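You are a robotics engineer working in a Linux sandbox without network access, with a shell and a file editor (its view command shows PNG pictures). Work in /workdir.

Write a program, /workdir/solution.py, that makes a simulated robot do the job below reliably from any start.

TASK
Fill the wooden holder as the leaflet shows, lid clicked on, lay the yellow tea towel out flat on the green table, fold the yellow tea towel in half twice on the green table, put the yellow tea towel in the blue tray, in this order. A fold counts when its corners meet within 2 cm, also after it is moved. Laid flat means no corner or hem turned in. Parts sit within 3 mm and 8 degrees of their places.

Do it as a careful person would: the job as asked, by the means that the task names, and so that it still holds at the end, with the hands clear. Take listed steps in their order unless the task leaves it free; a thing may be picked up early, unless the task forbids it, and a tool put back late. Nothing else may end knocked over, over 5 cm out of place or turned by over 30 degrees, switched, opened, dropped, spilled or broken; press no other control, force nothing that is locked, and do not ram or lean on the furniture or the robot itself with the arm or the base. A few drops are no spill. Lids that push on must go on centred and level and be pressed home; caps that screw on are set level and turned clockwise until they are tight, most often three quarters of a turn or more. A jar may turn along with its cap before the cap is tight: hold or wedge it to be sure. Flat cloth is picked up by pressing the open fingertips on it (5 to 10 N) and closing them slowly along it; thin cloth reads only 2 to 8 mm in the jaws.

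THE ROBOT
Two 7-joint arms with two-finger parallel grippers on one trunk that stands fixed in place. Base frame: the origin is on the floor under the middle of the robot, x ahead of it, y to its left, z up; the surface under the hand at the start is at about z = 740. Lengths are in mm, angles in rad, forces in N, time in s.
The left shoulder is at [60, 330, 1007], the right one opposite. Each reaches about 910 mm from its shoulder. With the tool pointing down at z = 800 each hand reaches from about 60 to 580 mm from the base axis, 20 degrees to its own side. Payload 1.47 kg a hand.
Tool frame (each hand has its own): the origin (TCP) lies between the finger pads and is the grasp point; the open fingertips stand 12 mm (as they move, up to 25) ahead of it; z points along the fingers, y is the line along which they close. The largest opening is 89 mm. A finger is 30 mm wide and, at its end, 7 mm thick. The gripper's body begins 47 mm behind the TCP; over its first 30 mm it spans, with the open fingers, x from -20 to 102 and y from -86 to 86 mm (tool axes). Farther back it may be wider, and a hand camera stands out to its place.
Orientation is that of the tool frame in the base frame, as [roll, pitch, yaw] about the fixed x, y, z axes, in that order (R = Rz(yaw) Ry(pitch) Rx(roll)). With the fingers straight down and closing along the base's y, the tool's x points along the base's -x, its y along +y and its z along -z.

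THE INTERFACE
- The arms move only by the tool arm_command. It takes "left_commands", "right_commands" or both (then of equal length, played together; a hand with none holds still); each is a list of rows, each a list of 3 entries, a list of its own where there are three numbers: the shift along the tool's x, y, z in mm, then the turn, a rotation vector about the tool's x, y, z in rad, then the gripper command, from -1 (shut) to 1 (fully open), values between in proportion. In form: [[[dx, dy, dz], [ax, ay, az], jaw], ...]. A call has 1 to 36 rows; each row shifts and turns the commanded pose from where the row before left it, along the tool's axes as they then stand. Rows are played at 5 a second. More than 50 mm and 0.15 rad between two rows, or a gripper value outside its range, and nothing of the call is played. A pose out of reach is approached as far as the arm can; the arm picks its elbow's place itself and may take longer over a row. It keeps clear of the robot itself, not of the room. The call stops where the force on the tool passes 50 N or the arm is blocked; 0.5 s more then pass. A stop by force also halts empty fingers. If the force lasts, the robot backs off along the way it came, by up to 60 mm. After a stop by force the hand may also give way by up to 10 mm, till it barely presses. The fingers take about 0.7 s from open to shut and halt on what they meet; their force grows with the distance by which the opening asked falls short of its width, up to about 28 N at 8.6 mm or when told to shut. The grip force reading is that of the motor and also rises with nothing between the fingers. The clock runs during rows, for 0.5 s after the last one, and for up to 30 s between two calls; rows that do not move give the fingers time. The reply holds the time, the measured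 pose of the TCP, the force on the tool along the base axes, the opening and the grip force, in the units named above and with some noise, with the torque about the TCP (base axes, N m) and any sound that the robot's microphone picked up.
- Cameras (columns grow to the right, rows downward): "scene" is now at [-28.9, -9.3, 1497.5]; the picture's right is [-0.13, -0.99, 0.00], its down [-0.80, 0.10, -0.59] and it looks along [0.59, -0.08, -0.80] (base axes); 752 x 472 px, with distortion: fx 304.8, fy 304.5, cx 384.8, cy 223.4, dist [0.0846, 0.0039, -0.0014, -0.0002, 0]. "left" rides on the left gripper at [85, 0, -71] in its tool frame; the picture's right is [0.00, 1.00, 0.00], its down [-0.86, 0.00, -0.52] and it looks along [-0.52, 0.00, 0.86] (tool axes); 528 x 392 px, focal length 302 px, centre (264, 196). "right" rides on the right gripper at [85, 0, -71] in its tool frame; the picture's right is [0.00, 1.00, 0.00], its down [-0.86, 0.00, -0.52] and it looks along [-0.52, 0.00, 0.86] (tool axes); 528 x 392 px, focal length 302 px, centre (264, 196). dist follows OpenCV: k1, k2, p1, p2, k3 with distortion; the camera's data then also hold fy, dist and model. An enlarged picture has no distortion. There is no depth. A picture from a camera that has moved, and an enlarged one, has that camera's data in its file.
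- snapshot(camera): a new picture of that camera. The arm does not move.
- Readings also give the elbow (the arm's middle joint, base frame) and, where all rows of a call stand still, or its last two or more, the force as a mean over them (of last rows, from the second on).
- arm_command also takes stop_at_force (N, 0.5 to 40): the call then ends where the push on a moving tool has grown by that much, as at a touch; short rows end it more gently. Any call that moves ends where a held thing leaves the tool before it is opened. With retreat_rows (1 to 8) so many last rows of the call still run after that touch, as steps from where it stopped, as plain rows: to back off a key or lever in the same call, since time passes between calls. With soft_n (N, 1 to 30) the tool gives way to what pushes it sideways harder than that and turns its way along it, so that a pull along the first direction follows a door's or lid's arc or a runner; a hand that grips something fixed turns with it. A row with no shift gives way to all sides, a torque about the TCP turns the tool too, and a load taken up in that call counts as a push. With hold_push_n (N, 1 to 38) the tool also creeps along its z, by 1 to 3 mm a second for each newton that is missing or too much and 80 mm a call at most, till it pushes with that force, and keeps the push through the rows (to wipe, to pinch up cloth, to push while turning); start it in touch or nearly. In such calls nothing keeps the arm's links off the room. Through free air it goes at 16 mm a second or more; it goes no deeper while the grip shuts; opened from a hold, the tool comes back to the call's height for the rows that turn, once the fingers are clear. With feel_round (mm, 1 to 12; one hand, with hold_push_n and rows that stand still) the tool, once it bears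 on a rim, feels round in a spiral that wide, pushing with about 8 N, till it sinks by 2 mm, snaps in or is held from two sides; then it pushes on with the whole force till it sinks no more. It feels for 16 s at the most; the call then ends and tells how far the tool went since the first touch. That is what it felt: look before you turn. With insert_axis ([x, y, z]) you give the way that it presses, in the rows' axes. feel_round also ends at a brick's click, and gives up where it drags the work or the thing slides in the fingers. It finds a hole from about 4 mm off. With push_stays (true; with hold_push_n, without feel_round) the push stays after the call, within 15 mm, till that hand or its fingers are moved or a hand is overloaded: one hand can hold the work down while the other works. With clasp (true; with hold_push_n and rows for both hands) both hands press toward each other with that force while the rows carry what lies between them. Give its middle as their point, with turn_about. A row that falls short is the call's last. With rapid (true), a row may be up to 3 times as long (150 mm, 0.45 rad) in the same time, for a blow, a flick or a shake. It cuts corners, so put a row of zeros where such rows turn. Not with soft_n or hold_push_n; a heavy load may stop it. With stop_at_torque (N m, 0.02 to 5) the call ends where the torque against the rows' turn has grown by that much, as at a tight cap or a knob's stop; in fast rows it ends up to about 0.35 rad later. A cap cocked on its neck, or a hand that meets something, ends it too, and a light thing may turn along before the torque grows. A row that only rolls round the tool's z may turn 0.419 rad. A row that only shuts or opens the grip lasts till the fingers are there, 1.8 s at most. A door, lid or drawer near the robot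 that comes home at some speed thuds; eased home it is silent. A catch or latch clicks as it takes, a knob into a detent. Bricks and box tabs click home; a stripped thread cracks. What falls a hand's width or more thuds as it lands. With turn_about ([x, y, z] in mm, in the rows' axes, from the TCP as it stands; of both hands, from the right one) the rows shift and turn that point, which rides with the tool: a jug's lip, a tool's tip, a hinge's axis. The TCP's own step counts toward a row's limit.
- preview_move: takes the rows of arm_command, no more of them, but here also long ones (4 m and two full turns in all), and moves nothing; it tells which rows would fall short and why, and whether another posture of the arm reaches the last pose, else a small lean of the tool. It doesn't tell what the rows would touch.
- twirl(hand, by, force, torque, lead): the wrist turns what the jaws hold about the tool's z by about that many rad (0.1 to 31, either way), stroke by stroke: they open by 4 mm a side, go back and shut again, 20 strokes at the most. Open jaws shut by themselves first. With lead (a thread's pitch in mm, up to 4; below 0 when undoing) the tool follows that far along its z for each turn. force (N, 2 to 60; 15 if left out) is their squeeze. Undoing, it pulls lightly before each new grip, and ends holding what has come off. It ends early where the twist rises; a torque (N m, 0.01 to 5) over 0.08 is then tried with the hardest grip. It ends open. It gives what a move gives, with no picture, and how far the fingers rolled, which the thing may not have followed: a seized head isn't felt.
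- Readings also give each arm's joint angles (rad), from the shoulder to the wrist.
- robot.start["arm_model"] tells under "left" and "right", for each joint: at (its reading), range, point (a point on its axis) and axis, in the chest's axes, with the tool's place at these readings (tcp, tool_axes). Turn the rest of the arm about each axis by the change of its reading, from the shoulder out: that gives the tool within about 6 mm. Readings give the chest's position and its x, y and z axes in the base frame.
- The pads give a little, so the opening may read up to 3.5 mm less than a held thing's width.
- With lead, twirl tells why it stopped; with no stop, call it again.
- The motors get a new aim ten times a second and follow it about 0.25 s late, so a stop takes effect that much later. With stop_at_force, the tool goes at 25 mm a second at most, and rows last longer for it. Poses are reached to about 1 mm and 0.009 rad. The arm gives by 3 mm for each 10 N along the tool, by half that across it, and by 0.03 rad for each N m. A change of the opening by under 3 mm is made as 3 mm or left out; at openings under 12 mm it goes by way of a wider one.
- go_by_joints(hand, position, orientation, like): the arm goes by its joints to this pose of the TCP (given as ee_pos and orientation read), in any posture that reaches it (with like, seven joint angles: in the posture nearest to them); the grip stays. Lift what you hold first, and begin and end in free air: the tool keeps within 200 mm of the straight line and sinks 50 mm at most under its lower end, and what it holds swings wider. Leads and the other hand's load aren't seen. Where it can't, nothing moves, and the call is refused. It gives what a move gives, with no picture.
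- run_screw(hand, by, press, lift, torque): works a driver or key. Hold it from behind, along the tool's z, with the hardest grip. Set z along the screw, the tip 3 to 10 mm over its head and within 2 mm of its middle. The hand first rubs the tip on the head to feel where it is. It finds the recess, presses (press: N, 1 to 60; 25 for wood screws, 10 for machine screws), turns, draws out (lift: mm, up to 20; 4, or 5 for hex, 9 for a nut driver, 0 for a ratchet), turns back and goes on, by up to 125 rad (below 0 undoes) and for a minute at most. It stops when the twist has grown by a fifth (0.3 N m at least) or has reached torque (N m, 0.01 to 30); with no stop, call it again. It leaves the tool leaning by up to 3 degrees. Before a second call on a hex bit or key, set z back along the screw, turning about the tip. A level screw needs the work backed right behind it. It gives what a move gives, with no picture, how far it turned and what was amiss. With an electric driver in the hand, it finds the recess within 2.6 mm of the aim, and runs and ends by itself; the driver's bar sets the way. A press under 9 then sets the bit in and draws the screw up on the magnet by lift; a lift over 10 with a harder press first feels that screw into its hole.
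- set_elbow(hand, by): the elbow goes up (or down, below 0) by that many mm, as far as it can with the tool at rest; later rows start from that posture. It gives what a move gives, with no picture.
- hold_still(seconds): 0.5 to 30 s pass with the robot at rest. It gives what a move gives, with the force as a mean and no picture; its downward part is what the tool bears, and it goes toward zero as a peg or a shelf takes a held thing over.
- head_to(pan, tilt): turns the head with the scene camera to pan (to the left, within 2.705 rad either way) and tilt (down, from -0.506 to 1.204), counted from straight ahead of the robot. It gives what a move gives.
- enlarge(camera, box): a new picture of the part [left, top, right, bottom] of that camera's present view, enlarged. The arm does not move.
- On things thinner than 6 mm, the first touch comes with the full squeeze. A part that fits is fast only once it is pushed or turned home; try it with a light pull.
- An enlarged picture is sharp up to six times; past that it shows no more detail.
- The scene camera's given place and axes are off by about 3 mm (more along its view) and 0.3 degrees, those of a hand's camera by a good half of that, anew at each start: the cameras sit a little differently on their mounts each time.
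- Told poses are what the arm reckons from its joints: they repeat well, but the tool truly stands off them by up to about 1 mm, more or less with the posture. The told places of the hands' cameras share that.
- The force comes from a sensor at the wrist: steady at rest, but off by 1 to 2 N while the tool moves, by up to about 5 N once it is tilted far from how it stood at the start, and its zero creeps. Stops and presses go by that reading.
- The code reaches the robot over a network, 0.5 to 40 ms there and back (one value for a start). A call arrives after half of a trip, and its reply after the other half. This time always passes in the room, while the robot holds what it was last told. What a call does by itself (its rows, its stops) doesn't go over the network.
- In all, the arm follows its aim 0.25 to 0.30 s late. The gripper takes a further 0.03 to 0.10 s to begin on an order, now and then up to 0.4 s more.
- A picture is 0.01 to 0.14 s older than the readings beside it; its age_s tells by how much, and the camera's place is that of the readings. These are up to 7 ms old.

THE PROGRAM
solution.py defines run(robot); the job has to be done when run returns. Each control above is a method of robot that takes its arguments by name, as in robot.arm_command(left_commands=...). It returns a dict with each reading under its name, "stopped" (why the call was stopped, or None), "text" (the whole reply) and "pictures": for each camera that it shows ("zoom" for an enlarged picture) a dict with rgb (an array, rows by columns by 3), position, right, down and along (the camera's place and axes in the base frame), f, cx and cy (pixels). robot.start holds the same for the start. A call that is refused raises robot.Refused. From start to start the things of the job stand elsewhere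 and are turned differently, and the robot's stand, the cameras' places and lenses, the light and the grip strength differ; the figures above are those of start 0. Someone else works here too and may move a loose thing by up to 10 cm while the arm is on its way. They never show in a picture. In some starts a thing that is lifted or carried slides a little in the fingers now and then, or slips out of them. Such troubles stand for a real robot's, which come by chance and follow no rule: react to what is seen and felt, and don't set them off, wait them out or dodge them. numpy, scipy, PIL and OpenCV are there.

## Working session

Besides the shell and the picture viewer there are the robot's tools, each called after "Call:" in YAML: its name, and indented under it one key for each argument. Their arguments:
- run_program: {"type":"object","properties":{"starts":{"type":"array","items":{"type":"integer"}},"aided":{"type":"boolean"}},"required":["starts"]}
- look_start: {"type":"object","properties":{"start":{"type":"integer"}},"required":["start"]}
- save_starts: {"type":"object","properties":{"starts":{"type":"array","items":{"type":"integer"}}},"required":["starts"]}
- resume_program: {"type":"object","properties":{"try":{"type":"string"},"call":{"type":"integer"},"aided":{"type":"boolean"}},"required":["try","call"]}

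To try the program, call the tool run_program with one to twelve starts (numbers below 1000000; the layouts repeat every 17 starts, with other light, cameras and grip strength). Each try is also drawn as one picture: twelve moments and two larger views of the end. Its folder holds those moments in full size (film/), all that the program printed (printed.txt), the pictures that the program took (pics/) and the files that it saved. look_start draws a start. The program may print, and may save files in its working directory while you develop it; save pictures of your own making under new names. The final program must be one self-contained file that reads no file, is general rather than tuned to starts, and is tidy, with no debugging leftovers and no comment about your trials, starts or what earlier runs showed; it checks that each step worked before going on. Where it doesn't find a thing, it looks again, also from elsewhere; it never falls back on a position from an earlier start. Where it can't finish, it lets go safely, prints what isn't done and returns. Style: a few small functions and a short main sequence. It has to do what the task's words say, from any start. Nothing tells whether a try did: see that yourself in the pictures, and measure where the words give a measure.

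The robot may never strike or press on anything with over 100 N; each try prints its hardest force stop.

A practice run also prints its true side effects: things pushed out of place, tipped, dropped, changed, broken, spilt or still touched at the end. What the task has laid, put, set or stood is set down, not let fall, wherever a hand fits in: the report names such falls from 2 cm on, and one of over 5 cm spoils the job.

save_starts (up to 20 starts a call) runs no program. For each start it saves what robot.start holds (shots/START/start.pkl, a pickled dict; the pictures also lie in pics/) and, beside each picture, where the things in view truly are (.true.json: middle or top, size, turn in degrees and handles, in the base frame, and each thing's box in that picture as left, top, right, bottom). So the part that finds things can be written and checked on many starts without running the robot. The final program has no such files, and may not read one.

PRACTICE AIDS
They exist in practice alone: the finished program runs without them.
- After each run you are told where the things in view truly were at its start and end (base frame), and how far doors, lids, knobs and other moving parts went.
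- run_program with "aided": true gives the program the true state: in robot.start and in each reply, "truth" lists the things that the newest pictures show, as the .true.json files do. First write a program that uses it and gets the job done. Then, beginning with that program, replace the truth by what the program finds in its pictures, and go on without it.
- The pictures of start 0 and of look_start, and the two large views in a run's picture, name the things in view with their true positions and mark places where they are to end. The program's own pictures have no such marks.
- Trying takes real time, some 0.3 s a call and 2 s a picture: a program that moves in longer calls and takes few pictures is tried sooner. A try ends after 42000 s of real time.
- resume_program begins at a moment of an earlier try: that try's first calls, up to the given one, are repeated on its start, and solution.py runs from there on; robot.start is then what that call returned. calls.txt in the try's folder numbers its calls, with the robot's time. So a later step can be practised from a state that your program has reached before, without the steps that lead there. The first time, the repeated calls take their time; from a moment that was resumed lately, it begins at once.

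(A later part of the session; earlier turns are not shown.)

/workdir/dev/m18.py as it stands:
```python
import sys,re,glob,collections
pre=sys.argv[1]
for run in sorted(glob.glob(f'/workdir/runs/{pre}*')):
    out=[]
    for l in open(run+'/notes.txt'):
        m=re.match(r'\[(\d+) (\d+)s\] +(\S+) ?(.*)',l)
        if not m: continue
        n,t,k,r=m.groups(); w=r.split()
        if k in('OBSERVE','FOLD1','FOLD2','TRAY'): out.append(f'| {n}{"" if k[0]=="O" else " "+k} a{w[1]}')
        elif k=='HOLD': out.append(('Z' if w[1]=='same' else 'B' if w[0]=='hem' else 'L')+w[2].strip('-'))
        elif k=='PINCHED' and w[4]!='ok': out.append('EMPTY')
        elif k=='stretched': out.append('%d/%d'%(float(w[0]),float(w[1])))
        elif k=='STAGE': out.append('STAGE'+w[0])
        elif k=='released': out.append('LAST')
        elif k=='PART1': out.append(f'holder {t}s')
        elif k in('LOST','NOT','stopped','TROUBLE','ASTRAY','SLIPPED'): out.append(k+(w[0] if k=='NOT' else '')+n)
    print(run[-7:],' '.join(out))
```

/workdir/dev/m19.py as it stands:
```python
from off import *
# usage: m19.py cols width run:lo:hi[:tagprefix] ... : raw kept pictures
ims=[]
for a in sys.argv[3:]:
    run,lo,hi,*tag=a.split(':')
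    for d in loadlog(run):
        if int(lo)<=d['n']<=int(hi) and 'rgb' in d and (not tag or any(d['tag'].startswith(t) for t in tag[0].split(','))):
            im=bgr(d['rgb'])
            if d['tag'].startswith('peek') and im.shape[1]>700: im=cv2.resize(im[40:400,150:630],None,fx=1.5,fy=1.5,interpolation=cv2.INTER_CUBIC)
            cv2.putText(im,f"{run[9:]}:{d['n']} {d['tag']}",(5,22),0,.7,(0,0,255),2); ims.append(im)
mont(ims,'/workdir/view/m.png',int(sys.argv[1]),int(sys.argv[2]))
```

```bash
cd /workdir; python3 dev/m18.py 042; for d in runs/042_*; do echo $d; grep -E "^\[.*\] (FOLD1|FOLD2|TRAY|TROUBLE|VARIANT|NUDGED|RIDGE|in tray|PART1|real)" $d/notes.txt | cut -c1-250; done
```

```text
tart102 SLIPPED248 holder 374s | 326 a32 | 328 a32 L 327/150 | 354 a65 Bl 170/250 | 374 a57 L 360/295 | 399 a124 Zl 232/465 | 419 a127 Zl 268/355 | 439 a107 Bl 187/275 | 459 a84 Bl 257/275 | 479 a93 Zlr 229/465 | 499 a134 Br 233/425 | 519 a135 Blr 255/420 LAST | 540 a109 | 554 a145 STAGE1 | 578 FOLD1 a74 STAGE2 | 608 FOLD2 a42 | 610 a42 Zlr 156/195 | 630 a40 L 453/125 | 653 a60 L 428/100 | 678 a50 Z 258/155 | 698 a67 L 446/185 | 721 a59 L 403/145 | 746 a65 L 478/190 | 769 a70 L LOST781 | 790 a67 L 380/205 | 815 a115 TROUBLE815
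tart103 ASTRAY199 holder 260s | 206 a46 | 213 a48 L 265/220 | 236 a69 Br 165/430 | 256 a91 Bl 258/255 | 274 a102 Zlr 203/465 | 294 a130 Blr 254/430 | 314 a129 Bl 221/465 | 334 a130 Blr 259/425 LAST | 355 a109 | 369 a143 L ASTRAY381 stopped381 ASTRAY382 ASTRAY383 stopped383 406/465 ASTRAY385 stopped385 ASTRAY386 stopped386 ASTRAY388 | 393 a112 Z 258/270 | 411 a131 Bl 246/285 | 429 a98 Zlr 214/435 | 449 a123 Zl 262/270 | 468 a109 Zlr 230/445 | 488 a129 Blr 257/415 | 508 a130 Blr 235/405 LAST | 529 a110 | 543 a137 | 557 a132 Blr 258/420 | 577 a132 Blr NOTDOWN583 | 589 a132 Bl 226/450 | 609 a129 Bl 224/465 | 629 a132 Blr NOTDOWN635 | 641 a132 Bl 229/445 | 661 a131 Blr NOTDOWN667 | 673 a131 Bl 226/460 | 693 a132 TROUBLE693
tart104 holder 256s | 203 a37 | 210 a37 L 372/230 | 235 a88 Blr 251/415 | 255 a133 Blr 266/420 LAST | 276 a110 | 290 a146 STAGE1 | 314 FOLD1 a75 STAGE2 | 344 FOLD2 a39 STAGE3 | 366 TRAY a34
tart106 holder 259s | 211 a37 | 218 a37 L 327/195 | 244 a64 Br 184/375 | 264 a89 Bl 260/275 | 282 a114 Zl 241/410 | 302 a125 Zl 230/285 | 321 a98 Zlr 258/430 LOST333 | 343 a132 Zl 199/335 | 363 a82 Zl 258/410 | 383 a143 STAGE1 | 407 FOLD1 a73 STAGE2 | 437 FOLD2 a41 | 439 a41 Zlr 166/170 | 459 a42 L 221/200 | 484 a41 L 259/100 | 509 a30 L 239/100 | 534 a34 L EMPTY | 555 a34 L 222/155 | 580 a46 L 300/210 | 605 a63 B 186/275 | 625 a63 L 315/225 | 650 a73 L 286/255 | 675 a55 Br 188/440 | 695 a109 TROUBLE695
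tart108 holder 261s | 219 a42 | 226 a42 L 286/115 | 249 a57 L EMPTY | 270 a60 L 384/265 | 293 a117 Blr 207/425 | 313 a106 Zl 258/255 | 331 a96 Zl 167/465 | 351 a111 Zl stopped360 269/465 ASTRAY362 stopped362 ASTRAY363 stopped363 ASTRAY365 | 369 a73 Bl stopped378 276/465 | 389 a74 Z 192/315 | 409 a97 Bl 236/255 | 427 a101 Zlr 211/465 | 447 a116 Zl 258/255 | 466 a114 Zlr 248/420 | 486 a141 STAGE1 | 508 FOLD1 a74 STAGE2 | 538 FOLD2 a41 | 540 a41 Bl 164/320 | 560 a67 Blr 257/425 | 580 a132 Blr 259/415 LAST | 601 a115 | 615 a146 STAGE1 | 637 FOLD1 a74 STAGE2 | 667 FOLD2 a38 | 669 a38 Bl 175/290 | 689 a75 Zl 258/270 | 707 a72 Bl EMPTY | 723 a71 TROUBLE723
tart110 holder 240s | 201 a38 | 208 a38 L 283/220 | 234 a64 Bl 212/325 | 252 a98 Zlr EMPTY | 268 a97 Zr 156/465 | 288 a111 Zl 263/290 | 306 a126 Zlr 249/410 | 326 a138 STAGE1 | 350 FOLD1 a75 STAGE2 | 380 FOLD2 a39 STAGE3 | 402 TRAY a33
tart111 SLIPPED35 TROUBLE58
tart112 SLIPPED17 holder 300s | 230 a44 | 232 a44 L 425/240 | 257 a89 Bl 243/410 | 277 a132 Blr 259/420 LAST | 298 a108 | 312 a144 STAGE1 | 336 FOLD1 a73 STAGE2 | 366 FOLD2 a38 | 368 a38 Blr EMPTY | 384 a37 Zlr 162/125 | 404 a38 L 258/360 | 429 a103 Bl 273/285 | 449 a114 Zlr 229/440 | 469 a124 Zl 195/340 | 489 a87 Zl 264/415 | 509 a142 | 523 a142 | 537 a140 Blr 257/420 | 557 a136 Blr 256/395 LAST | 578 a109 | 592 a144 STAGE1 | 616 FOLD1 a74 STAGE2 | 646 FOLD2 a39 STAGE3 | 668 TRAY a32
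tart114 holder 262s | 211 a37 | 213 a37 L 277/265 | 238 a70 Bl 200/315 | 258 a106 Zlr 225/450 | 277 a121 Zl 263/280 | 295 a119 Zlr 243/420 | 313 a140 Blr 259/415 | 332 a136 Blr 248/420 LAST | 353 a110 | 367 a146 STAGE1 | 391 FOLD1 a75 STAGE2 | 421 FOLD2 a38 | 423 a38 Zlr 160/155 | 443 a39 L 212/130 | 468 a37 L 212/100 | 493 a31 L 251/100 | 518 a32 L 269/100 | 543 a33 B 163/255 | 563 a53 L 354/155 | 588 a49 L 216/400 | 612 a102 Bl 206/410 | 631 a95 Zl 263/280 | 649 a111 Zlr 242/430 | 668 a141 Blr 259/425 | 687 a133 TROUBLE687
tart115 SLIPPED70 holder 256s | 219 a44 | 226 a44 L EMPTY | 247 a52 L 431/245 | 270 a80 L NOTDOWN273 | 277 a80 L 387/280 | 300 a82 L NOTDOWN303 | 307 a82 L 407/185 | 330 a81 L 306/210 | 355 a54 L 468/200 | 379 a77 Br 170/380 | 398 a77 Bl 248/300 | 418 a98 Bl 269/290 | 438 a112 Zlr EMPTY | 454 a114 Zl 238/300 | 474 a101 Zl 199/465 | 492 a121 Zl 262/285 | 512 a117 Zlr 233/435 | 530 a138 Blr 258/425 | 548 a136 Blr 254/425 LAST | 569 a115 | 583 a145 STAGE1 | 605 FOLD1 a74 STAGE2 | 635 FOLD2 a38 STAGE3 | 657 TRAY a29
tart117 holder 256s | 206 a43 | 208 a43 L 217/230 | 233 a75 Bl 247/280 | 253 a96 Blr 250/280 | 273 a97 Zlr 229/460 | 293 a123 Zl EMPTY | 309 a118 B 262/270 | 329 a95 Bl 238/285 | 349 a116 Zlr 232/440 | 369 a122 Zl 231/310 | 389 a95 Zl 225/445 | 409 a137 Blr 255/435 | 429 a138 Blr 257/415 LAST | 450 a109 | 464 a146 STAGE1 | 488 FOLD1 a75 STAGE2 | 518 FOLD2 a39 STAGE3 | 540 TRAY a33
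tart118 ASTRAY211 holder 269s | 218 a35 | 225 a35 L 272/165 | 251 a60 L 512/225 | 274 a90 Br 254/435 | 293 a132 Blr 260/425 LAST | 314 a108 | 328 a143 Blr 260/425 | 348 a134 Blr 256/420 LAST | 369 a108 | 383 a143 STAGE1 EMPTY | 403 a136 | 405 a136 Blr 260/410 | 424 a133 Blr 260/425 LAST | 445 a109 | 459 a144 STAGE1 | 483 FOLD1 a72 STAGE2 | 513 FOLD2 a39 | 515 a39 Zlr 156/165 | 535 a38 Zlr 157/170 | 555 a40 Zlr 152/180 | 575 a42 L EMPTY | 596 a38 L 200/165 | 622 a33 L 199/165 | 647 a44 L 255/115 | 672 a38 L 249/345 | 696 a99 Bl 259/275 | 716 a96 TROUBLE716
runs/042_start102
[322 374s] PART1 DONE real 815.68 scene error [ 3.15 -0.86 -5.09] holder [671.32 351.13 738.56   1.66   0.     0.  ] set()
[324 378s] VARIANT 47
[578 1061s] FOLD1 area 74 [324. 230. 313. 218.] [0.85, 0.79, 0.7, 0.5] [[443, 218, 752], [380, -91, 743], [383, -98, 741], [444, 212, 741]] open 0.51 top 752.0 sides [315.   8. 316.  13.] diag [322. 310.]
[594 1093s] RIDGE left true [-118.  120.  145. -115.] w 4.0 4.4
[608 1119s] FOLD2 area 42 [216. 157. 211. 196.] [0.54, 0.32, 0.24, 0.23, 0.03] [[419, -38, 741], [413, -37, 748], [381, -54, 741], [414, -42, 746]] open 0.28 top 767.0 sides [ 9. 37. 35.  8.] diag [41.  5.]
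[815 1612s] TROUBLE the towel does not lie flat
[815 1612s] real 7095.19
runs/042_start103
[202 260s] PART1 DONE real 486.83 scene error [-1.85  1.1  -5.04] holder [656.12 263.09 739.44   4.8    0.     0.  ] set()
[204 263s] VARIANT 54
[209 272s] NUDGED (array([ 615.27, -296.19]), np.float64(-0.2782996192686842)) [-18.89 -67.57   1.1   -0.     0.     0.  ] [0.7 1.6 0.5]
[693 1504s] TROUBLE the towel does not lie flat
[693 1504s] real 6060.52
runs/042_start104
[199 256s] PART1 DONE real 482.3 scene error [ 2.99  2.47 -4.56] holder [685.3  314.27 739.09   4.56   0.     0.  ] set()
[201 259s] VARIANT 54
[206 267s] NUDGED (array([ 594.09, -363.8 ]), np.float64(-0.41368936359062936)) [-28.17 -66.18   0.7   -0.    -0.     0.01] [0.7 1.1 1. ]
[314 535s] FOLD1 area 75 [315. 232. 315. 230.] [0.79, 0.76, 0.76, 0.72] [[449, 218, 741], [383, -93, 741], [385, -92, 743], [447, 218, 743]] open 0.51 top 751.0 sides [318.   3. 316.   3.] diag [317. 318.]
[330 565s] RIDGE left true [-117.  117.  115. -108.] w 4.1 5.1
[344 590s] FOLD2 area 39 [224. 161. 224. 165.] [0.77, 0.77, 0.7, 0.38] [[415, 18, 742], [413, 19, 743], [416, 17, 745], [422, 21, 741]] open 0.26 top 754.0 sides [2. 4. 8. 8.] diag [3. 9.]
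[366 626s] TRAY area 34 [127. 231. 149. 223.] [0.55, 0.33, 0.27, 0.04] [[696, -336, 746], [686, -341, 748], [699, -341, 746], [685, -342, 745]] open 0.23 top 771.0 sides [11. 13. 14. 13.] diag [6. 3.]
[366 626s] in tray? -6.68 33967.19
[366 626s] real 2713.52
runs/042_start106
[207 259s] PART1 DONE real 484.87 scene error [6.83 1.28 6.54] holder [764.35 326.4  739.2    4.67   0.     0.  ] set()
[209 262s] VARIANT 54
[214 271s] NUDGED (array([ 614.55, -294.14]), np.float64(-0.3109984077621468)) [-21.58 -67.4    0.2   -0.    -0.    -0.  ] [0.2 2.2 0.9]
[407 795s] FOLD1 area 73 [314. 228. 306. 226.] [0.78, 0.68, 0.51, 0.16, 0.04] [[436, -98, 741], [496, 212, 741], [496, 208, 749], [449, -104, 743]] open 0.5 top 770.0 sides [316.   9. 316.  14.] diag [312. 319.]
[423 827s] RIDGE left true [ 113. -135. -117.  117.] w 4.7 3.9
[437 852s] FOLD2 area 41 [206. 156. 221. 196.] [0.66, 0.41, 0.13, 0.06, 0.03] [[468, 81, 741], [437, 55, 741], [473, 78, 741], [465, 75, 745]] open 0.28 top 765.0 sides [40. 43.  9.  8.] diag [ 6. 35.]
[695 1501s] TROUBLE the towel does not lie flat
[695 1501s] real 7160.52
runs/042_start108
[215 261s] PART1 DONE real 491.03 scene error [-0.39 -2.84 -6.94] holder [589.21 252.84 738.07   1.38   0.     0.  ] set()
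[217 263s] VARIANT 47
[222 271s] NUDGED (array([ 594.07, -351.48]), np.float64(-0.4423741275525308)) [-30.11 -64.94  -0.1    0.    -0.     0.01] [0.7 1.6 0.4]
[508 1003s] FOLD1 area 74 [319. 228. 315. 222.] [0.82, 0.75, 0.73, 0.69] [[332, -209, 741], [285, 104, 743], [283, 106, 745], [331, -206, 744]] open 0.51 top 747.0 sides [317.   3. 316.   4.] diag [319. 313.]
[524 1028s] RIDGE right true [-131.  118.  120. -126.] w 12.5 4.8
[538 1057s] FOLD2 area 41 [212. 189. 226. 156.] [0.85, 0.71, 0.48, 0.06, 0.04] [[283, -178, 744], [308, -198, 748], [309, -201, 749], [312, -197, 741]] open 0.27 top 758.0 sides [32.  3.  9. 35.] diag [35.  8.]
[637 1302s] FOLD1 area 74 [316. 229. 316. 225.] [0.83, 0.79, 0.78, 0.76] [[287, 94, 747], [347, -213, 742], [350, -216, 741], [289, 95, 741]] open 0.51 top 748.0 sides [313.   4. 317.   6.] diag [316. 313.]
[653 1328s] RIDGE right true [ 111. -123. -137.  112.] w 4.0 6.8
[667 1357s] FOLD2 area 38 [220. 180. 226. 140.] [0.8, 0.68, 0.61, 0.09, 0.05] [[310, -203, 750], [315, -199, 743], [295, -192, 741], [310, -201, 745]] open 0.26 top 768.0 sides [ 9. 21. 18.  5.] diag [21.  6.]
[723 1488s] TROUBLE the towel does not lie flat
[723 1488s] real 6544.4
runs/042_start110
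[197 240s] PART1 DONE real 442.18 scene error [ -3.99  -1.29 -10.51] holder [565.39 369.32 741.95   4.72   0.     0.  ] set()
[199 243s] VARIANT 47
[204 251s] NUDGED (array([ 496.31, -309.62]), np.float64(0.1325514423122467)) [  7.8  -62.99  -0.6   -0.    -0.     0.01] [-0.4  1.   0.8]
[350 624s] FOLD1 area 75 [314. 229. 313. 230.] [0.77, 0.6, 0.45, 0.1] [[349, 220, 743], [282, -89, 742], [287, -94, 743], [344, 217, 741]] open 0.5 top 765.0 sides [316.   7. 316.   6.] diag [320. 312.]
[366 651s] RIDGE left true [-119.  117.  119. -100.] w 4.0 4.0
[380 677s] FOLD2 area 39 [226. 163. 211. 167.] [0.83, 0.8, 0.53, 0.25] [[310, 59, 741], [312, 63, 744], [314, 61, 746], [326, 66, 741]] open 0.25 top 766.0 sides [ 5.  3. 14. 17.] diag [ 7. 15.]
[402 716s] TRAY area 33 [162. 201. 134. 220.] [0.76, 0.46, 0.29, 0.12, 0.08] [[594, -253, 745], [612, -253, 745], [619, -263, 746], [592, -270, 745]] open 0.21 top 783.0 sides [18. 12. 28. 17.] diag [27. 26.]
[402 716s] in tray? -0.32 33376.56
[402 716s] real 3183.6
runs/042_start111
[58 76s] TROUBLE the medium ring is nowhere to be seen
runs/042_start112
[226 300s] PART1 DONE real 552.34 scene error [-5.39  1.39 -2.26] holder [770.17 304.39 741.66   4.73   0.     0.  ] set()
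[228 304s] VARIANT 54
[336 566s] FOLD1 area 73 [316. 225. 312. 229.] [0.81, 0.73, 0.72, 0.68] [[440, 101, 741], [499, -211, 741], [499, -214, 743], [439, 97, 743]] open 0.51 top 747.0 sides [318.   4. 317.   5.] diag [320. 314.]
[352 601s] RIDGE right true [ 121. -120. -123.  117.] w 4.9 4.9
[366 627s] FOLD2 area 38 [228. 164. 228. 140.] [0.6, 0.45, 0.45, 0.24] [[460, -343, 742], [463, -333, 741], [473, -345, 741], [465, -347, 745]] open 0.25 top 761.0 sides [10. 16.  9.  7.] diag [13. 15.]
[616 1232s] FOLD1 area 74 [317. 222. 312. 227.] [0.81, 0.73, 0.72, 0.11, 0.03] [[500, -215, 741], [444, 98, 741], [440, 100, 743], [500, -211, 744]] open 0.51 top 757.0 sides [318.   5. 317.   5.] diag [321. 314.]
[632 1264s] RIDGE right true [-104.  118.  119.  -98.] w 4.5 5.9
[646 1290s] FOLD2 area 39 [221. 166. 224. 158.] [0.7, 0.62, 0.59, 0.55] [[469, -347, 741], [467, -341, 743], [468, -346, 744], [483, -349, 741]] open 0.26 top 763.0 sides [ 7.  5. 16. 14.] diag [ 3. 18.]
[668 1325s] TRAY area 32 [153. 228. 124. 224.] [0.43, 0.31, 0.16, 0.06, 0.04] [[562, -495, 745], [564, -480, 745], [565, -461, 745], [571, -516, 745]] open 0.21 top 780.0 sides [15. 19. 55. 23.] diag [34. 37.]
[668 1325s] in tray? -18.41 32496.88
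[668 1325s] real 5555.85
runs/042_start114
[207 262s] PART1 DONE real 485.81 scene error [-0.97  0.79  0.55] holder [622.28 408.24 742.53   4.67   0.     0.  ] set()
[209 264s] VARIANT 47
[391 747s] FOLD1 area 75 [322. 228. 310. 226.] [0.77, 0.74, 0.71, 0.38] [[395, 222, 742], [335, -79, 759], [331, -95, 743], [397, 215, 741]] open 0.51 top 759.0 sides [307.  23. 317.   7.] diag [323. 301.]
[407 776s] RIDGE left true [-119.   94.  117. -117.] w 4.0 3.6
[421 802s] FOLD2 area 38 [223. 143. 222. 168.] [0.69, 0.44, 0.36, 0.08] [[373, 55, 742], [387, 58, 763], [362, 52, 747], [367, 50, 743]] open 0.26 top 769.0 sides [25. 30.  7.  8.] diag [12. 29.]
[687 1492s] TROUBLE the towel does not lie flat
[687 1492s] real 6965.1
runs/042_start115
[215 256s] PART1 DONE real 477.7 scene error [ 4.71 -0.42 -3.83] holder [575.5  172.42 739.82   4.68   0.     0.  ] set()
[217 260s] VARIANT 47
[222 267s] NUDGED (array([ 539.22, -435.55]), np.float64(-0.028563746552648928)) [ -1.4  -57.27   0.6    0.    -0.    -0.  ] [0.5 1.9 0.7]
[605 1234s] FOLD1 area 74 [316. 222. 316. 224.] [0.81, 0.7, 0.7, 0.42] [[351, -282, 741], [290, 31, 741], [290, 29, 743], [350, -277, 743]] open 0.52 top 748.0 sides [319.   3. 312.   5.] diag [317. 314.]
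[621 1260s] RIDGE right true [-123.  121.  119. -117.] w 6.8 4.4
[635 1288s] FOLD2 area 38 [222. 152. 228. 158.] [0.76, 0.72, 0.65, 0.57] [[307, -287, 742], [308, -288, 744], [312, -290, 745], [320, -289, 741]] open 0.25 top 766.0 sides [ 2.  5.  9. 13.] diag [ 7. 12.]
[657 1327s] TRAY area 29 [135. 233.  77. 230.] [0.72, 0.25, 0.21, 0.11, 0.05] [[444, -406, 745], [446, -392, 745], [443, -395, 746], [465, -430, 745]] open 0.19 top 790.0 sides [14.  4. 41. 32.] diag [11. 42.]
[657 1327s] in tray? 2.43 28520.31
[657 1327s] real 5997.15
runs/042_start117
[202 256s] PART1 DONE real 480.77 scene error [12.27 -2.79 -8.87] holder [710.24 299.97 742.17   4.71   0.     0.  ] set()
[204 259s] VARIANT 54
[488 1010s] FOLD1 area 75 [315. 231. 310. 224.] [0.74, 0.64, 0.62, 0.14, 0.04] [[470, -210, 741], [432, 103, 741], [433, 83, 743], [478, -160, 743]] open 0.51 top 765.0 sides [315.  20. 247.  51.] diag [295. 267.]
[504 1043s] RIDGE right true [-118.  115.   94.  -70.] w 4.8 5.2
[518 1069s] FOLD2 area 39 [221. 169. 215. 164.] [0.56, 0.31, 0.27, 0.09, 0.04] [[469, -367, 743], [462, -364, 743], [482, -369, 745], [458, -337, 741]] open 0.26 top 766.0 sides [ 8. 21. 40. 32.] diag [13. 27.]
[540 1109s] TRAY area 33 [126. 245. 126. 238.] [0.27, 0.17, 0.15, 0.1] [[514, -497, 747], [519, -507, 749], [512, -520, 750], [547, -490, 746]] open 0.19 top 793.0 sides [11. 15. 46. 34.] diag [23. 33.]
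[540 1109s] in tray? -12.96 33471.88
[540 1109s] real 4820.57
runs/042_start118
[214 269s] PART1 DONE real 543.43 scene error [ 2.1  10.7   5.32] holder [709.35 357.92 739.99   4.59   0.     0.  ] set()
[216 272s] VARIANT 54
[221 282s] NUDGED (array([ 683.9 , -386.27]), np.float64(0.26060248060885716)) [ 17.72 -68.02   0.19  -0.    -0.    -0.  ] [-0.3  1.3  0.2]
[483 918s] FOLD1 area 72 [319. 231. 304. 223.] [0.74, 0.68, 0.63, 0.51] [[451, 234, 747], [374, -71, 742], [373, -77, 741], [453, 230, 745]] open 0.51 top 750.0 sides [315.   6. 317.   5.] diag [321. 311.]
[499 952s] RIDGE left true [-114.  122.  136. -109.] w 4.3 4.3
[513 977s] FOLD2 area 39 [220. 146. 216. 182.] [0.78, 0.71, 0.35, 0.23] [[423, 6, 741], [411, 1, 744], [395, -6, 741], [421, 0, 742]] open 0.26 top 762.0 sides [13. 18. 27.  6.] diag [30. 10.]
[716 1507s] TROUBLE the towel does not lie flat
[716 1507s] real 6848.32
```

```bash
cd /workdir/dev; python3 m19.py 4 480 042_start104:340:370:fold2,close,tray 042_start110:378:410:fold2,close,tray 042_start112:644:670:fold2,close,tray 042_start115:633:660:fold2,close,tray; for s in 104 110 112 115 117; do grep -E "gathered|in the tray|TRAY|FOLD2|PINCHED right 78|release at" ../runs/042_start$s/notes.txt | tail -7 | cut -c1-230; done
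```

```text
[336 580s]    release at [array([537.85, -18.84,  16.65]), array([ 537.56, -181.29,   15.38])]
[344 590s] FOLD2 area 39 [224. 161. 224. 165.] [0.77, 0.77, 0.7, 0.38] [[415, 18, 742], [413, 19, 743], [416, 17, 745], [422, 21, 741]] open 0.26 top 754.0 sides [2. 4. 8. 8.] diag [3. 9.]
[353 610s] PINCHED right 78 14 8 ok [8.1] [7.6] [-0.32 -0.   -0.01]
[354 610s]   gathered [[789, -165, 742], [783, -160, 745], [780, -164, 747], [788, -173, 741]] open 0.21 top 793.0 sides [ 8.  5. 13.  8.] diag [10. 14.]
[357 616s]   in the tray [[682, -344, 747], [667, -364, 749], [669, -368, 751], [685, -342, 745]] open 0.2 top 791.0 sides [25.  5. 31.  4.] diag [28. 29.]
[360 620s]    release at [array([ 567.38, -412.1 ,   -0.6 ])]
[366 626s] TRAY area 34 [127. 231. 149. 223.] [0.55, 0.33, 0.27, 0.04] [[696, -336, 746], [686, -341, 748], [699, -341, 746], [685, -342, 745]] open 0.23 top 771.0 sides [11. 13. 14. 13.] diag [6. 3.]
[372 666s]    release at [array([437.29,  26.32,  16.37]), array([ 437.68, -133.54,   16.18])]
[380 677s] FOLD2 area 39 [226. 163. 211. 167.] [0.83, 0.8, 0.53, 0.25] [[310, 59, 741], [312, 63, 744], [314, 61, 746], [326, 66, 741]] open 0.25 top 766.0 sides [ 5.  3. 14. 17.] diag [ 7. 15.]
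[389 701s] PINCHED right 78 14 8 ok [7.7] [7.7] [ 0.09  0.01 -0.01]
[390 701s]   gathered [[606, -34, 741], [610, -36, 745], [605, -42, 746], [613, -50, 741]] open 0.2 top 794.0 sides [ 6.  8. 12. 17.] diag [ 9. 15.]
[393 707s]   in the tray [[586, -270, 746], [591, -271, 750], [592, -282, 751], [591, -271, 746]] open 0.18 top 792.0 sides [ 6. 11. 12.  5.] diag [14.  4.]
[396 712s]    release at [array([ 508.64, -367.74,   -0.9 ])]
[402 716s] TRAY area 33 [162. 201. 134. 220.] [0.76, 0.46, 0.29, 0.12, 0.08] [[594, -253, 745], [612, -253, 745], [619, -263, 746], [592, -270, 745]] open 0.21 top 783.0 sides [18. 12. 28. 17.] diag [27. 26.]
[638 1279s]    release at [array([ 593.26, -147.58,   15.62]), array([ 593.65, -311.42,   15.4 ])]
[646 1290s] FOLD2 area 39 [221. 166. 224. 158.] [0.7, 0.62, 0.59, 0.55] [[469, -347, 741], [467, -341, 743], [468, -346, 744], [483, -349, 741]] open 0.26 top 763.0 sides [ 7.  5. 16. 14.] diag [ 3. 18.]
[655 1309s] PINCHED right 78 14 8 ok [7.3] [6.6] [-0.07  0.01  0.  ]
[656 1309s]   gathered [[583, -242, 741], [588, -239, 742], [586, -239, 744], [582, -259, 741]] open 0.17 top 797.0 sides [ 6.  3. 21. 17.] diag [ 5. 21.]
[659 1315s]   in the tray [[575, -497, 745], [580, -498, 747], [581, -499, 751], [572, -516, 745]] open 0.15 top 797.0 sides [ 5.  4. 20. 19.] diag [ 9. 20.]
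[662 1320s]    release at [array([ 668.54, -542.03,   -0.2 ])]
[668 1325s] TRAY area 32 [153. 228. 124. 224.] [0.43, 0.31, 0.16, 0.06, 0.04] [[562, -495, 745], [564, -480, 745], [565, -461, 745], [571, -516, 745]] open 0.21 top 780.0 sides [15. 19. 55. 23.] diag [34. 37.]
[627 1276s]    release at [array([438.41, -92.21,  15.71]), array([ 437.64, -258.37,   14.87])]
[635 1288s] FOLD2 area 38 [222. 152. 228. 158.] [0.76, 0.72, 0.65, 0.57] [[307, -287, 742], [308, -288, 744], [312, -290, 745], [320, -289, 741]] open 0.25 top 766.0 sides [ 2.  5.  9. 13.] diag [ 7. 12.]
[644 1312s] PINCHED right 78 14 8 ok [7.2] [7.2] [-0.01 -0.    0.  ]
[645 1312s]   gathered [[437, -178, 742], [436, -179, 743], [434, -185, 745], [434, -192, 741]] open 0.19 top 793.0 sides [ 2.  7.  8. 14.] diag [ 8. 13.]
[648 1318s]   in the tray [[465, -427, 747], [462, -428, 749], [460, -431, 750], [466, -429, 746]] open 0.15 top 792.0 sides [4. 4. 7. 2.] diag [7. 5.]
[651 1322s]    release at [array([ 538.95, -490.89,   -0.6 ])]
[657 1327s] TRAY area 29 [135. 233.  77. 230.] [0.72, 0.25, 0.21, 0.11, 0.05] [[444, -406, 745], [446, -392, 745], [443, -395, 746], [465, -430, 745]] open 0.19 top 790.0 sides [14.  4. 41. 32.] diag [11. 42.]
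[510 1058s]    release at [array([ 584.46, -170.43,   16.33]), array([ 584.17, -329.66,   16.78])]
[518 1069s] FOLD2 area 39 [221. 169. 215. 164.] [0.56, 0.31, 0.27, 0.09, 0.04] [[469, -367, 743], [462, -364, 743], [482, -369, 745], [458, -337, 741]] open 0.26 top 766.0 sides [ 8. 21. 40. 32.] diag [13. 27.]
[527 1094s] PINCHED right 78 14 8 ok [7.0] [7.0] [-0.06 -0.   -0.01]
[528 1094s]   gathered [[528, -241, 744], [536, -241, 744], [533, -258, 745], [559, -231, 741]] open 0.2 top 797.0 sides [ 8. 17. 38. 33.] diag [18. 25.]
[531 1100s]   in the tray [[516, -497, 748], [522, -510, 749], [519, -527, 750], [547, -489, 747]] open 0.19 top 801.0 sides [14. 17. 47. 32.] diag [30. 33.]
[534 1104s]    release at [array([ 617.56, -565.17,   -0.1 ])]
[540 1109s] TRAY area 33 [126. 245. 126. 238.] [0.27, 0.17, 0.15, 0.1] [[514, -497, 747], [519, -507, 749], [512, -520, 750], [547, -490, 746]] open 0.19 top 793.0 sides [11. 15. 46. 34.] diag [23. 33.]
```

View /workdir/view/m.png

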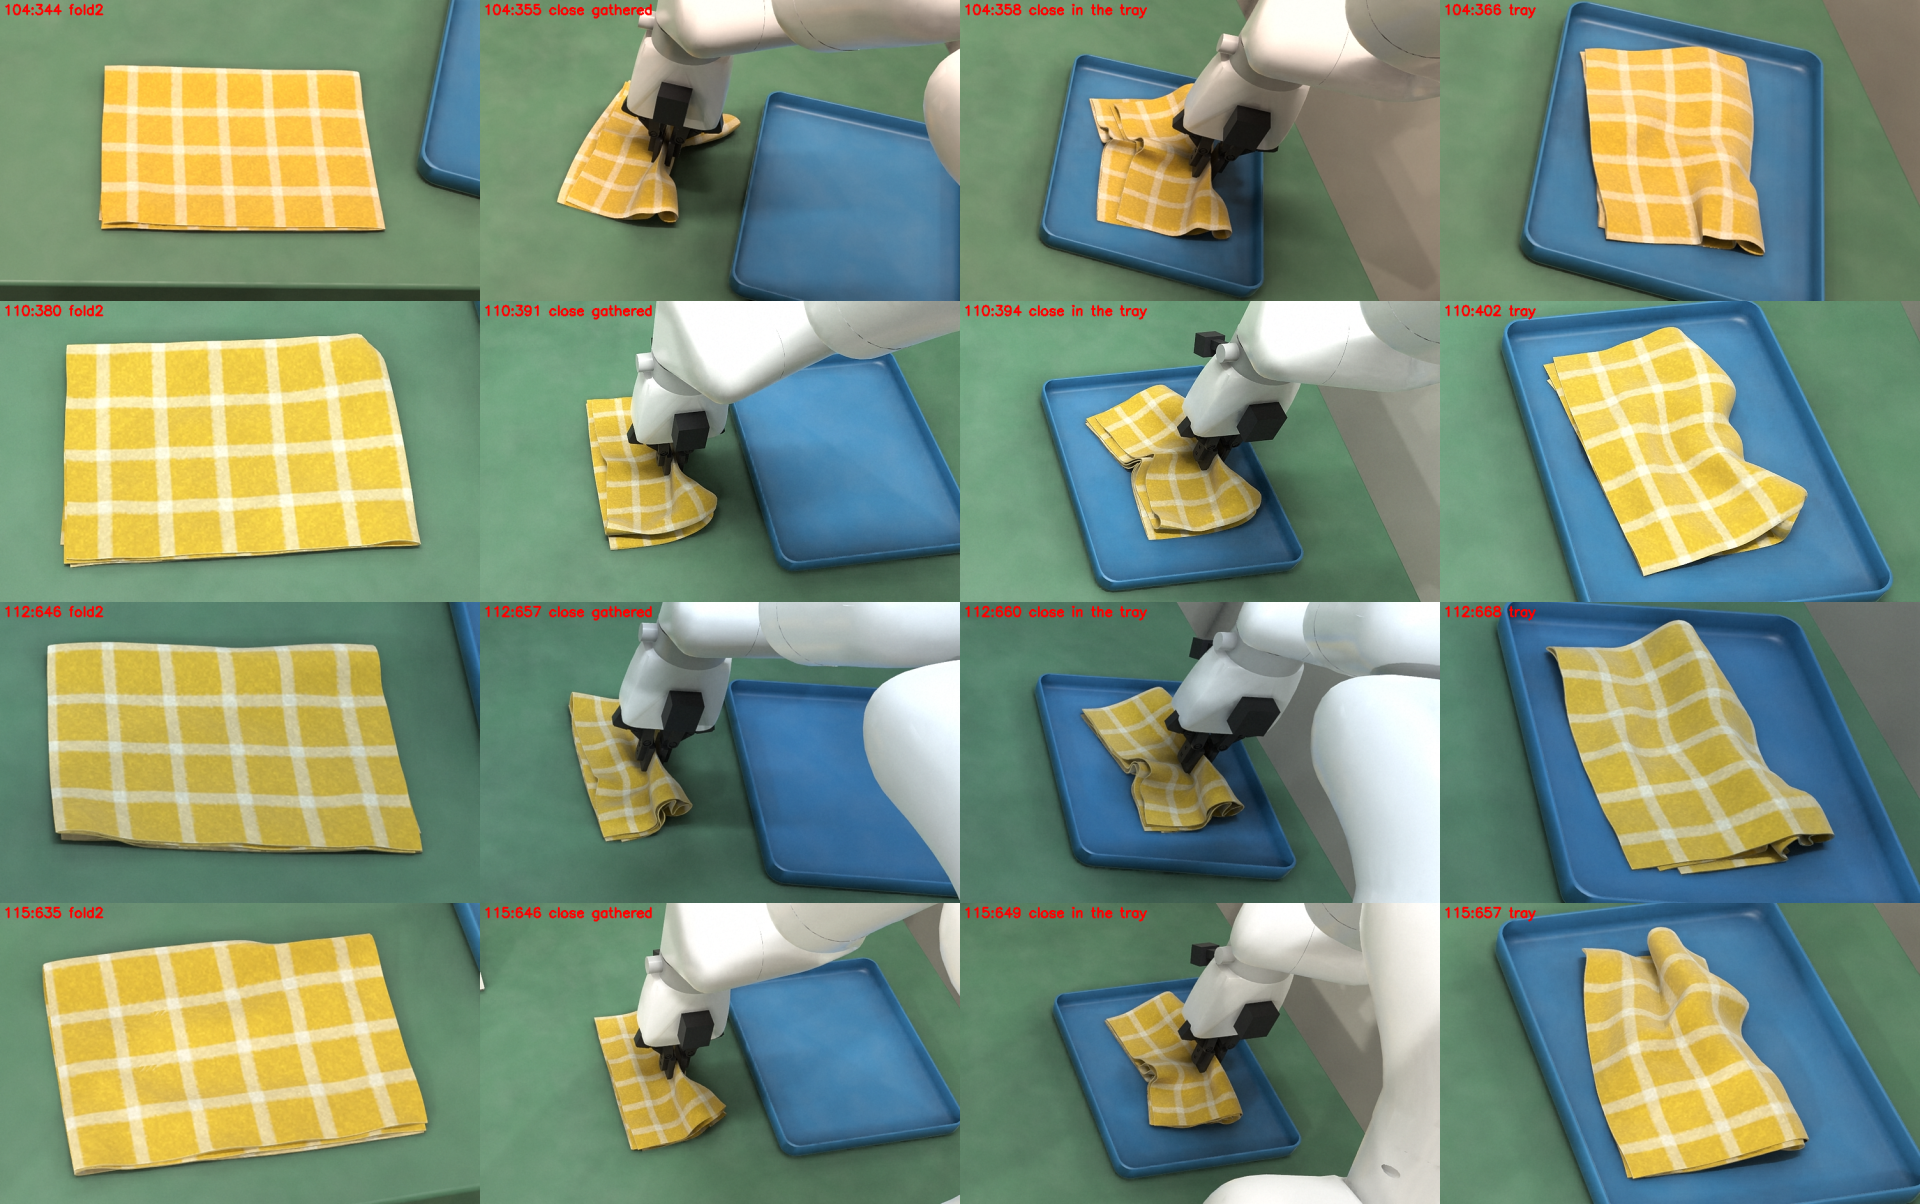

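```bash
cd /workdir; cat dev/e16.py; cat dev/e17.py; cat dev/e15.py | head -40; for d in runs/03[0-8]_*; do echo $d $(grep -c RIDGE $d/notes.txt); done | tr '\n' ';'
```

```text
def corners(rig):
    rig.view('scene')
    return np.array(TAP.truth['yellow tea towel']['own_corners'], float)[:, :2]
def ridge_cycles(t, cloth, variants):
    rig = t.rig; hems, _, crease, _ = cloth.sides(); depth = np.linalg.norm(hems.xy - crease.xy)
    near = "left" if hems.xy[1] > crease.xy[1] else "right"; far = OTHER[near]; C = corners(rig)
    for n, (gap, until) in enumerate(variants):
        order = np.argsort(C[:, 1]); R, L = order[:2], order[2:]
        left = unit(C[L].mean(0) - C[R].mean(0)); ahead = turned(left, -np.pi / 2); mid = C.mean(0); a = angle_of(ahead)
        if a * SIDE[near] > -0.08 or np.linalg.norm(C[L[0]] - C[L[1]]) > 25 or np.linalg.norm(C[R[0]] - C[R[1]]) > 25: note('cycles end', a); break
        G = {near: (pinch_pose(near, mid + 35 * ahead, a + np.pi, gap, 0, 0.25)[1], a + np.pi), far: (pinch_pose(far, mid + (depth - 26) * ahead, a, gap, 0, 0)[1], a)}
        for h, (p, _) in G.items(): rig.move({h: ([upright(h, p, TABLE + 140, p[3], p[4:])] if n == 0 else []) + [raised(p, 45)]}, gap=gap)
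        note('BEFORE', ((C - mid) @ heading(a + np.pi / 2) * (1 if near == 'right' else -1)).round())
        if t.pinch(G, gap, until):
            rig.move({h: raised(rig.pose(h), 34 - t.tips(h)[2]) for h in G}, step=8)
            ridge_note(t, near, f'g{gap}u{until}')
            t.iron(gap + 8, {h: np.zeros(2) for h in G}, 6)
        C = corners(rig); width = (C[L].mean(0) - C[R].mean(0)) @ left; note('   width', width)
        if width < 308:
            side = 1 if (C.mean(0) - hems.xy) @ left < 0 else -1; shift = side * (width / 2 - 45) * left
            rig.move({h: raised(p, 35) + np.r_[shift, 0, 0, 0, 0] for h, (p, _) in G.items()}, gap=30, rest=1)
            for h, (p, _) in G.items(): rig.move({h: raised(rig.pose(h), -40)}, step=5, stop_at_force=3)
            rig.play({h: [(rig.pose(h) + np.r_[s * side * (325 - width) * left, 0, 0, 0, 0], 30) for s in np.linspace(0, 1, 6)] for h in G}, hold_push_n=4)
            rig.move({h: raised(rig.pose(h), 40) for h in G})
            C = corners(rig); note('   smoothed', (C[L].mean(0) - C[R].mean(0)) @ left)
def run(robot):
    robot = Tap(robot); rig = Rig(robot)
    rig.park('right'); rig.park('left')
    table = find_table(rig.view('scene'))
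    f = Filling(rig, table)
    try:
        f.fill()
    except Trouble as e:
        note('TROUBLE', e); print(e); return
    note('PART1 DONE real', time.time()-robot.t0, 'scene error', rig.scene_error, 'holder', f.holder)
    rig.park('left')
    table = find_table(rig.view('scene'))
    t = Towel(rig, table, f.holder)
    TRY['limit'] = robot.t + 600
    try:
        cloth = t.spread(); note('STAGE', 0)
        t.halve(cloth); cloth = t.observe('fold1')
        if not cloth.is_folded(1): raise Trouble('fold 1')
        variants = [(54, 0), (54, 14), (66, 14), (78, 0), (78, 14), (78, 24)]
        ridge_cycles(t, cloth, [variants[k] for k in RNG.permutation(6)[:5 if robot.t < 750 else 2]])
        note('STAGE', 1); t.quarter(t.observe('fold1')); cloth = t.observe('fold2')
        ways = [('ridge', 0.0, 0.025)[k] for k in RNG.permutation(3)]
        for k, TRY['carry'] in enumerate(ways):
            note('CARRY', TRY['carry'])
            try:
                if k == 2: t.put_away(cloth); t.observe('tray'); break
                crease = cloth.sides()[1]; t.scoop(crease); xy = t.tips('right')[:2]
                t.carry({'right': [t.holding('right', xy + s * heading(crease.outward), z, crease.outward) for s, z in [(10, 45), (30, 18)]]}, 12)
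                t.iron(66, {'right': np.zeros(2)}) if TRY['carry'] == 'ridge' else t.release(40)
            except Lost:
                note('LOST'); t.put_down()
            cloth = t.observe('fold2')
    except (Trouble, Lost) as e:
        note('TROUBLE', e); print(e); t.release()
    note('real', time.time()-robot.t0)
def run(robot):
    robot = Tap(robot); rig = Rig(robot)
    first = rig.pose('left')[1] > 400
    front = 275. if first else 325.
    f = Filling(rig, (np.array([front, -590.]), np.array([front + 680, 590.])))
    f.holder = pose((615.5, 386), 739.5, 4.75) if first else pose((620.85, 408.1), 737.7, 4.67)
    f.levels = [739.5]; f.filled = RINGS[:int(first)]; part = RINGS[int(first)]; f.spots = {part.name: []}
    note(f.recover(part, pose((450, 400), 739.5, 0)))
    f.place([part])
    note('placed', f.is_seated(part, f.find_holder()))
def corners(rig):
    rig.view('scene')
    return np.array(TAP.truth['yellow tea towel']['own_corners'], float)
def run(robot):
    robot = Tap(robot); rig = Rig(robot); v = V; gap = v['gap']
    C = np.array([[433., 105, 741], [493, -205, 741], [493, -205, 741], [433, 105, 741]]) if 'yellow tea towel' not in TAP.truth else None
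    rig.park('right'); rig.park('left'); C = corners(rig); note('VARIANT', V)
    order = np.argsort(C[:, 1]); R, L = order[:2], order[2:]; pair = {0: 1, 1: 0, 2: 3, 3: 2}
    left = unit((C[L].mean(0) - C[R].mean(0))[:2]); ahead = turned(left, -np.pi / 2); mid = C[:, :2].mean(0) + v['off'] * left
    P = {'right': pinch_pose('right', mid + v['inset'] * ahead, angle_of(-ahead), gap, 0, v['pitch'])[1],
         'left': pinch_pose('left', mid + (226 - v['far']) * ahead, angle_of(ahead), v['fgap'], 0, 0)[1]}
    P['right'] = tips_at(P['right'] + np.r_[0, 0, 0, 0, v['roll'] * left], placed(P['right'], [0, 0, -finger_reach(gap)]), gap)
    G = {'right': gap, 'left': v['fgap']}
    def tell(tag, pic=False):
        D = corners(rig); took = (D - C)[:, :2] @ left
        note(tag, *[f'{k}{pair[k]}: {-took[k]:.0f}/{took[pair[k]]:.0f}' for k in sorted(L)], 'z', (D[:, 2] - TABLE).round(), 'F/T/w',
             *[f"{rig.force(h)[2]:.1f}/{np.dot(rig.state[h + '_torque'][:2], ahead):.2f}/{rig.width(h):.1f}" for h in P])
        if pic: view = rig.view('right'); keep(tag, rig.close_view('right', view, prism(box(110, 110) + rig.pose('right')[:2], TABLE, TABLE + 40)))
    for h in P:
        rig.move({h: [upright(h, P[h], TABLE + 130, P[h][3], P[h][4:]), raised(P[h], 25)]}, gap=G[h], rest=1)
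    for hands in v['order']:
        for h in hands: rig.move({h: raised(P[h], -8)}, step=5, stop_at_force=4)
        if v['pre']: rig.play({h: [(rig.pose(h), G[h])] * 3 for h in hands}, hold_push_n=v['force'], push_stays=True)
        rig.play({h: [(raised(rig.pose(h), v['comp'] * (finger_reach(g) - finger_reach(G[h]))), g) for g in [*np.linspace(G[h], v['until'], v['rows']), v['until']]] for h in hands}, hold_push_n=v['force'])
        tell('closed', v['pic'])
        if v['until']:
            rig.move({h: raised(rig.pose(h), v['ease']) for h in hands}); rig.move({h: rig.pose(h) for h in hands}, gap=0, rest=1)
        rig.move({h: raised(rig.pose(h), 16) for h in hands}, step=8)
    tell('lifted', v['pic'])
    rig.move({h: upright(h, rig.pose(h), rig.pose(h)[2] + 170, rig.pose(h)[3], rig.pose(h)[4:]) for h in P}, step=15, rest=2); tell('hanging')
    note('real', time.time()-robot.t0)
V = dict(gap=78, fgap=78, force=8, pitch=0.25, inset=26, far=26, off=0, comp=1, until=14, rows=10, roll=0, pre=0, ease=6, order=[('right', 'left')], pic=1)
runs/030_start9 0;runs/031_start9 0;runs/032_start9 0;runs/033_start51 0;runs/033_start52 0;runs/033_start53 0;runs/033_start54 0;runs/033_start55 3;runs/033_start56 0;runs/033_start57 0;runs/033_start58 6;runs/033_start59 0;runs/033_start60 6;runs/033_start61 0;runs/033_start62 0;runs/034_start68 1;runs/034_start69 0;runs/034_start71 0;runs/034_start72 0;runs/034_start74 0;runs/034_start77 0;runs/034_start78 0;runs/034_start80 0;runs/034_start81 0;runs/034_start82 0;runs/034_start83 0;runs/034_start84 0;runs/035_start71 0;runs/036_start80 0;runs/037_start71 0;runs/038_start71 0;
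```

```bash
cd /workdir; grep -hE "RIDGE|VARIANT|TRIAL|FOLD2" runs/03[0-8]_*/notes.txt | cut -c1-200 | head -90
```

```text
[12 526s] TRIAL {'force': 8, 'off': 0} took L/R 01: 39/39 32: 38/39 of 31.8 loads [7.8, -0.4, -0.131] [8.1, -0.2, -0.153] t 3.8
[23 562s] TRIAL {'force': 20, 'off': 40} took L/R 01: 30/44 32: 33/43 of -6.9 loads [12.9, 0.8, 0.014] [19.4, 0.2, -0.333] t 26.8
[34 646s] TRIAL {'gap': 50, 'force': 20, 'off': -40} took L/R 01: 85/-13 32: 51/-17 of -20.5 loads [16.2, 0.0, -0.145] [19.8, -0.6, -0.102] t 41.3
[45 660s] TRIAL {'gap': 50, 'force': 8, 'off': 20} took L/R 01: 0/24 32: -13/15 of 17.8 loads [7.8, -0.8, -0.04] [9.0, -1.2, -0.1] t 4.5
[58 675s] TRIAL {'force': 8, 'off': -20, 'bal': 2} took L/R 01: 33/39 32: 23/39 of 31.6 loads [7.9, -0.8, -0.078] [8.3, -0.5, -0.139] [7.9, -0.5, -0.034] [7.5, -0.9, -0.001] t 4.0
[69 711s] TRIAL {'force': 20, 'pitch': 0, 'off': 0} took L/R 01: 40/49 32: 33/39 of -6.5 loads [10.0, -0.2, -0.003] [21.1, -0.6, -0.15] t 26.7
[3 513s] VARIANT {'gap': 78, 'fgap': 78, 'force': 8, 'pitch': 0.25, 'inset': 26, 'far': 26, 'off': 0, 'comp': 1, 'until': 14, 'rows': 10, 'roll': 0, 'pre': 0, 'ease': 6, 'order': [('right', 'left')], 
[3 513s] VARIANT {'gap': 78, 'fgap': 78, 'force': 8, 'pitch': 0.25, 'inset': 36, 'far': 26, 'off': 5, 'comp': 1, 'until': 14, 'rows': 10, 'roll': 0, 'pre': 0, 'ease': 6, 'order': [('right', 'left')], 
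[500 898s] RIDGE g66u14 seen [119.  119.5] [122.  120.5] true [ 116. -116. -116.  117.] w 4.3 4.0
[519 928s] RIDGE g78u14 seen [118.  120.5] [105. 102.] true [ 118. -119. -119.  119.] w 4.8 4.0
[548 978s] RIDGE real seen [118.5 122. ] [111. 122.] true [ 118. -117. -118.  118.] w 6.0 12.0
[561 1000s] FOLD2 area 38 [156. 238. 156. 227.] [0.82, 0.57, 0.11, 0.1] [[604, 110, 741], [600, 128, 745], [603, 128, 743], [608, 112, 742]] open 0.27 top 762.0 sides [19.  4. 17.  5.] diag [18. 18.]
[578 1032s] FOLD2 area 38 [158. 215. 167. 220.] [0.77, 0.24, 0.22, 0.08] [[583, 73, 741], [581, 87, 748], [583, 90, 745], [587, 79, 743]] open 0.27 top 761.0 sides [16.  5. 12.  7.] diag [17. 11.]
[590 1052s] FOLD2 area 35 [158. 198. 163. 215.] [0.8, 0.42, 0.12, 0.11, 0.05] [[589, 88, 741], [582, 95, 748], [585, 99, 746], [594, 95, 742]] open 0.25 top 775.0 sides [12.  5. 11.  9.] diag [13. 13.
[602 1072s] FOLD2 area 35 [159. 200. 164. 218.] [0.83, 0.42, 0.14, 0.09, 0.04] [[599, 105, 741], [593, 111, 749], [594, 115, 745], [605, 111, 741]] open 0.25 top 782.0 sides [12.  6. 12.  8.] diag [12
[418 736s] RIDGE g78u14 seen [122.5 133.5] [118.5 116. ] true [ 120. -122. -132.  115.] w 4.9 4.6
[435 764s] RIDGE g54u0 seen [118. 130.] [119.  130.5] true [ 113. -113. -122.  112.] w 4.2 5.3
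[460 808s] RIDGE g66u14 seen [121.5 133. ] [119. 117.] true [ 118. -121. -131.  115.] w 4.6 4.9
[479 832s] RIDGE g54u14 seen [135. 137.] [119.5 133. ] true [ 135. -119. -133.  131.] w 8.0 4.9
[504 866s] RIDGE g78u24 seen [120. 134.] [105. 121.] true [ 120. -112. -132.  116.] w 8.4 12.2
[533 916s] RIDGE real seen [124. 132.] [107. 120.] true [ 124. -114. -130.  119.] w 12.5 12.5
[546 939s] FOLD2 area 39 [162. 233. 160. 226.] [0.75, 0.4, 0.22, 0.13] [[485, 73, 741], [486, 82, 746], [495, 94, 741], [494, 77, 742]] open 0.27 top 758.0 sides [10. 16. 17. 10.] diag [23. 10.]
[558 959s] FOLD2 area 37 [162. 217. 162. 230.] [0.81, 0.39, 0.26, 0.19] [[496, 88, 741], [498, 98, 747], [506, 110, 741], [504, 93, 742]] open 0.26 top 774.0 sides [12. 16. 17.  9.] diag [24.  9.]
[570 979s] FOLD2 area 35 [164. 201. 161. 230.] [0.67, 0.38, 0.26, 0.16] [[500, 100, 741], [504, 109, 747], [511, 121, 741], [509, 104, 742]] open 0.25 top 789.0 sides [12. 15. 17. 10.] diag [24.  9.]
[368 640s] RIDGE g66u14 seen [127.5 121. ] [133. 118.] true [ 119. -116. -119.  106.] w 4.3 3.6
[393 679s] RIDGE g78u14 seen [122. 113.] [126.5 102.5] true [ 116. -101. -112.  102.] w 5.3 6.0
[418 711s] RIDGE g54u14 seen [106.5 100. ] [121.5  85. ] true [  95.  -81. -101.   82.] w 4.3 4.3
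[441 741s] RIDGE g78u0 seen [105.5  98.5] [102.   76.5] true [  99.  -86. -100.   85.] w 4.3 6.0
[466 784s] RIDGE g78u24 seen [126.5 118. ] [129.  102.5] true [ 119. -108. -117.  106.] w 11.5 6.5
[501 836s] RIDGE real seen [122.5 111. ] [119.5 117.5] true [ 115.  -95. -105.  102.] w 4.8 4.3
[514 856s] FOLD2 area 38 [147. 222. 158. 231.] [0.71, 0.24, 0.09, 0.06] [[472, -3, 755], [469, -32, 742], [470, -18, 741], [478, -7, 751]] open 0.26 top 772.0 sides [32. 14. 17.  8.] diag [21. 28.]
[526 874s] FOLD2 area 36 [154. 207. 156. 237.] [0.58, 0.34, 0.18, 0.11] [[466, 1, 755], [462, -25, 741], [462, -10, 741], [472, 0, 752]] open 0.25 top 779.0 sides [30. 15. 18.  7.] diag [18. 29.]
[539 895s] FOLD2 area 38 [160. 214. 158. 227.] [0.65, 0.45, 0.13, 0.1] [[466, -7, 747], [454, -27, 741], [453, -11, 741], [462, 0, 752]] open 0.25 top 778.0 sides [24. 16. 18.  9.] diag [15. 30.]
[427 747s] RIDGE left seen [117.5 120. ] [118.5 126.5] true [-116.  119.  116. -116.] w 5.5 6.8
[441 774s] FOLD2 area 37 [224. 144. 225. 166.] [0.79, 0.78, 0.76, 0.58] [[415, -42, 742], [413, -41, 743], [416, -41, 746], [423, -41, 741]] open 0.25 top 767.0 sides [2. 4. 9. 8.] diag [ 4. 10.]
```

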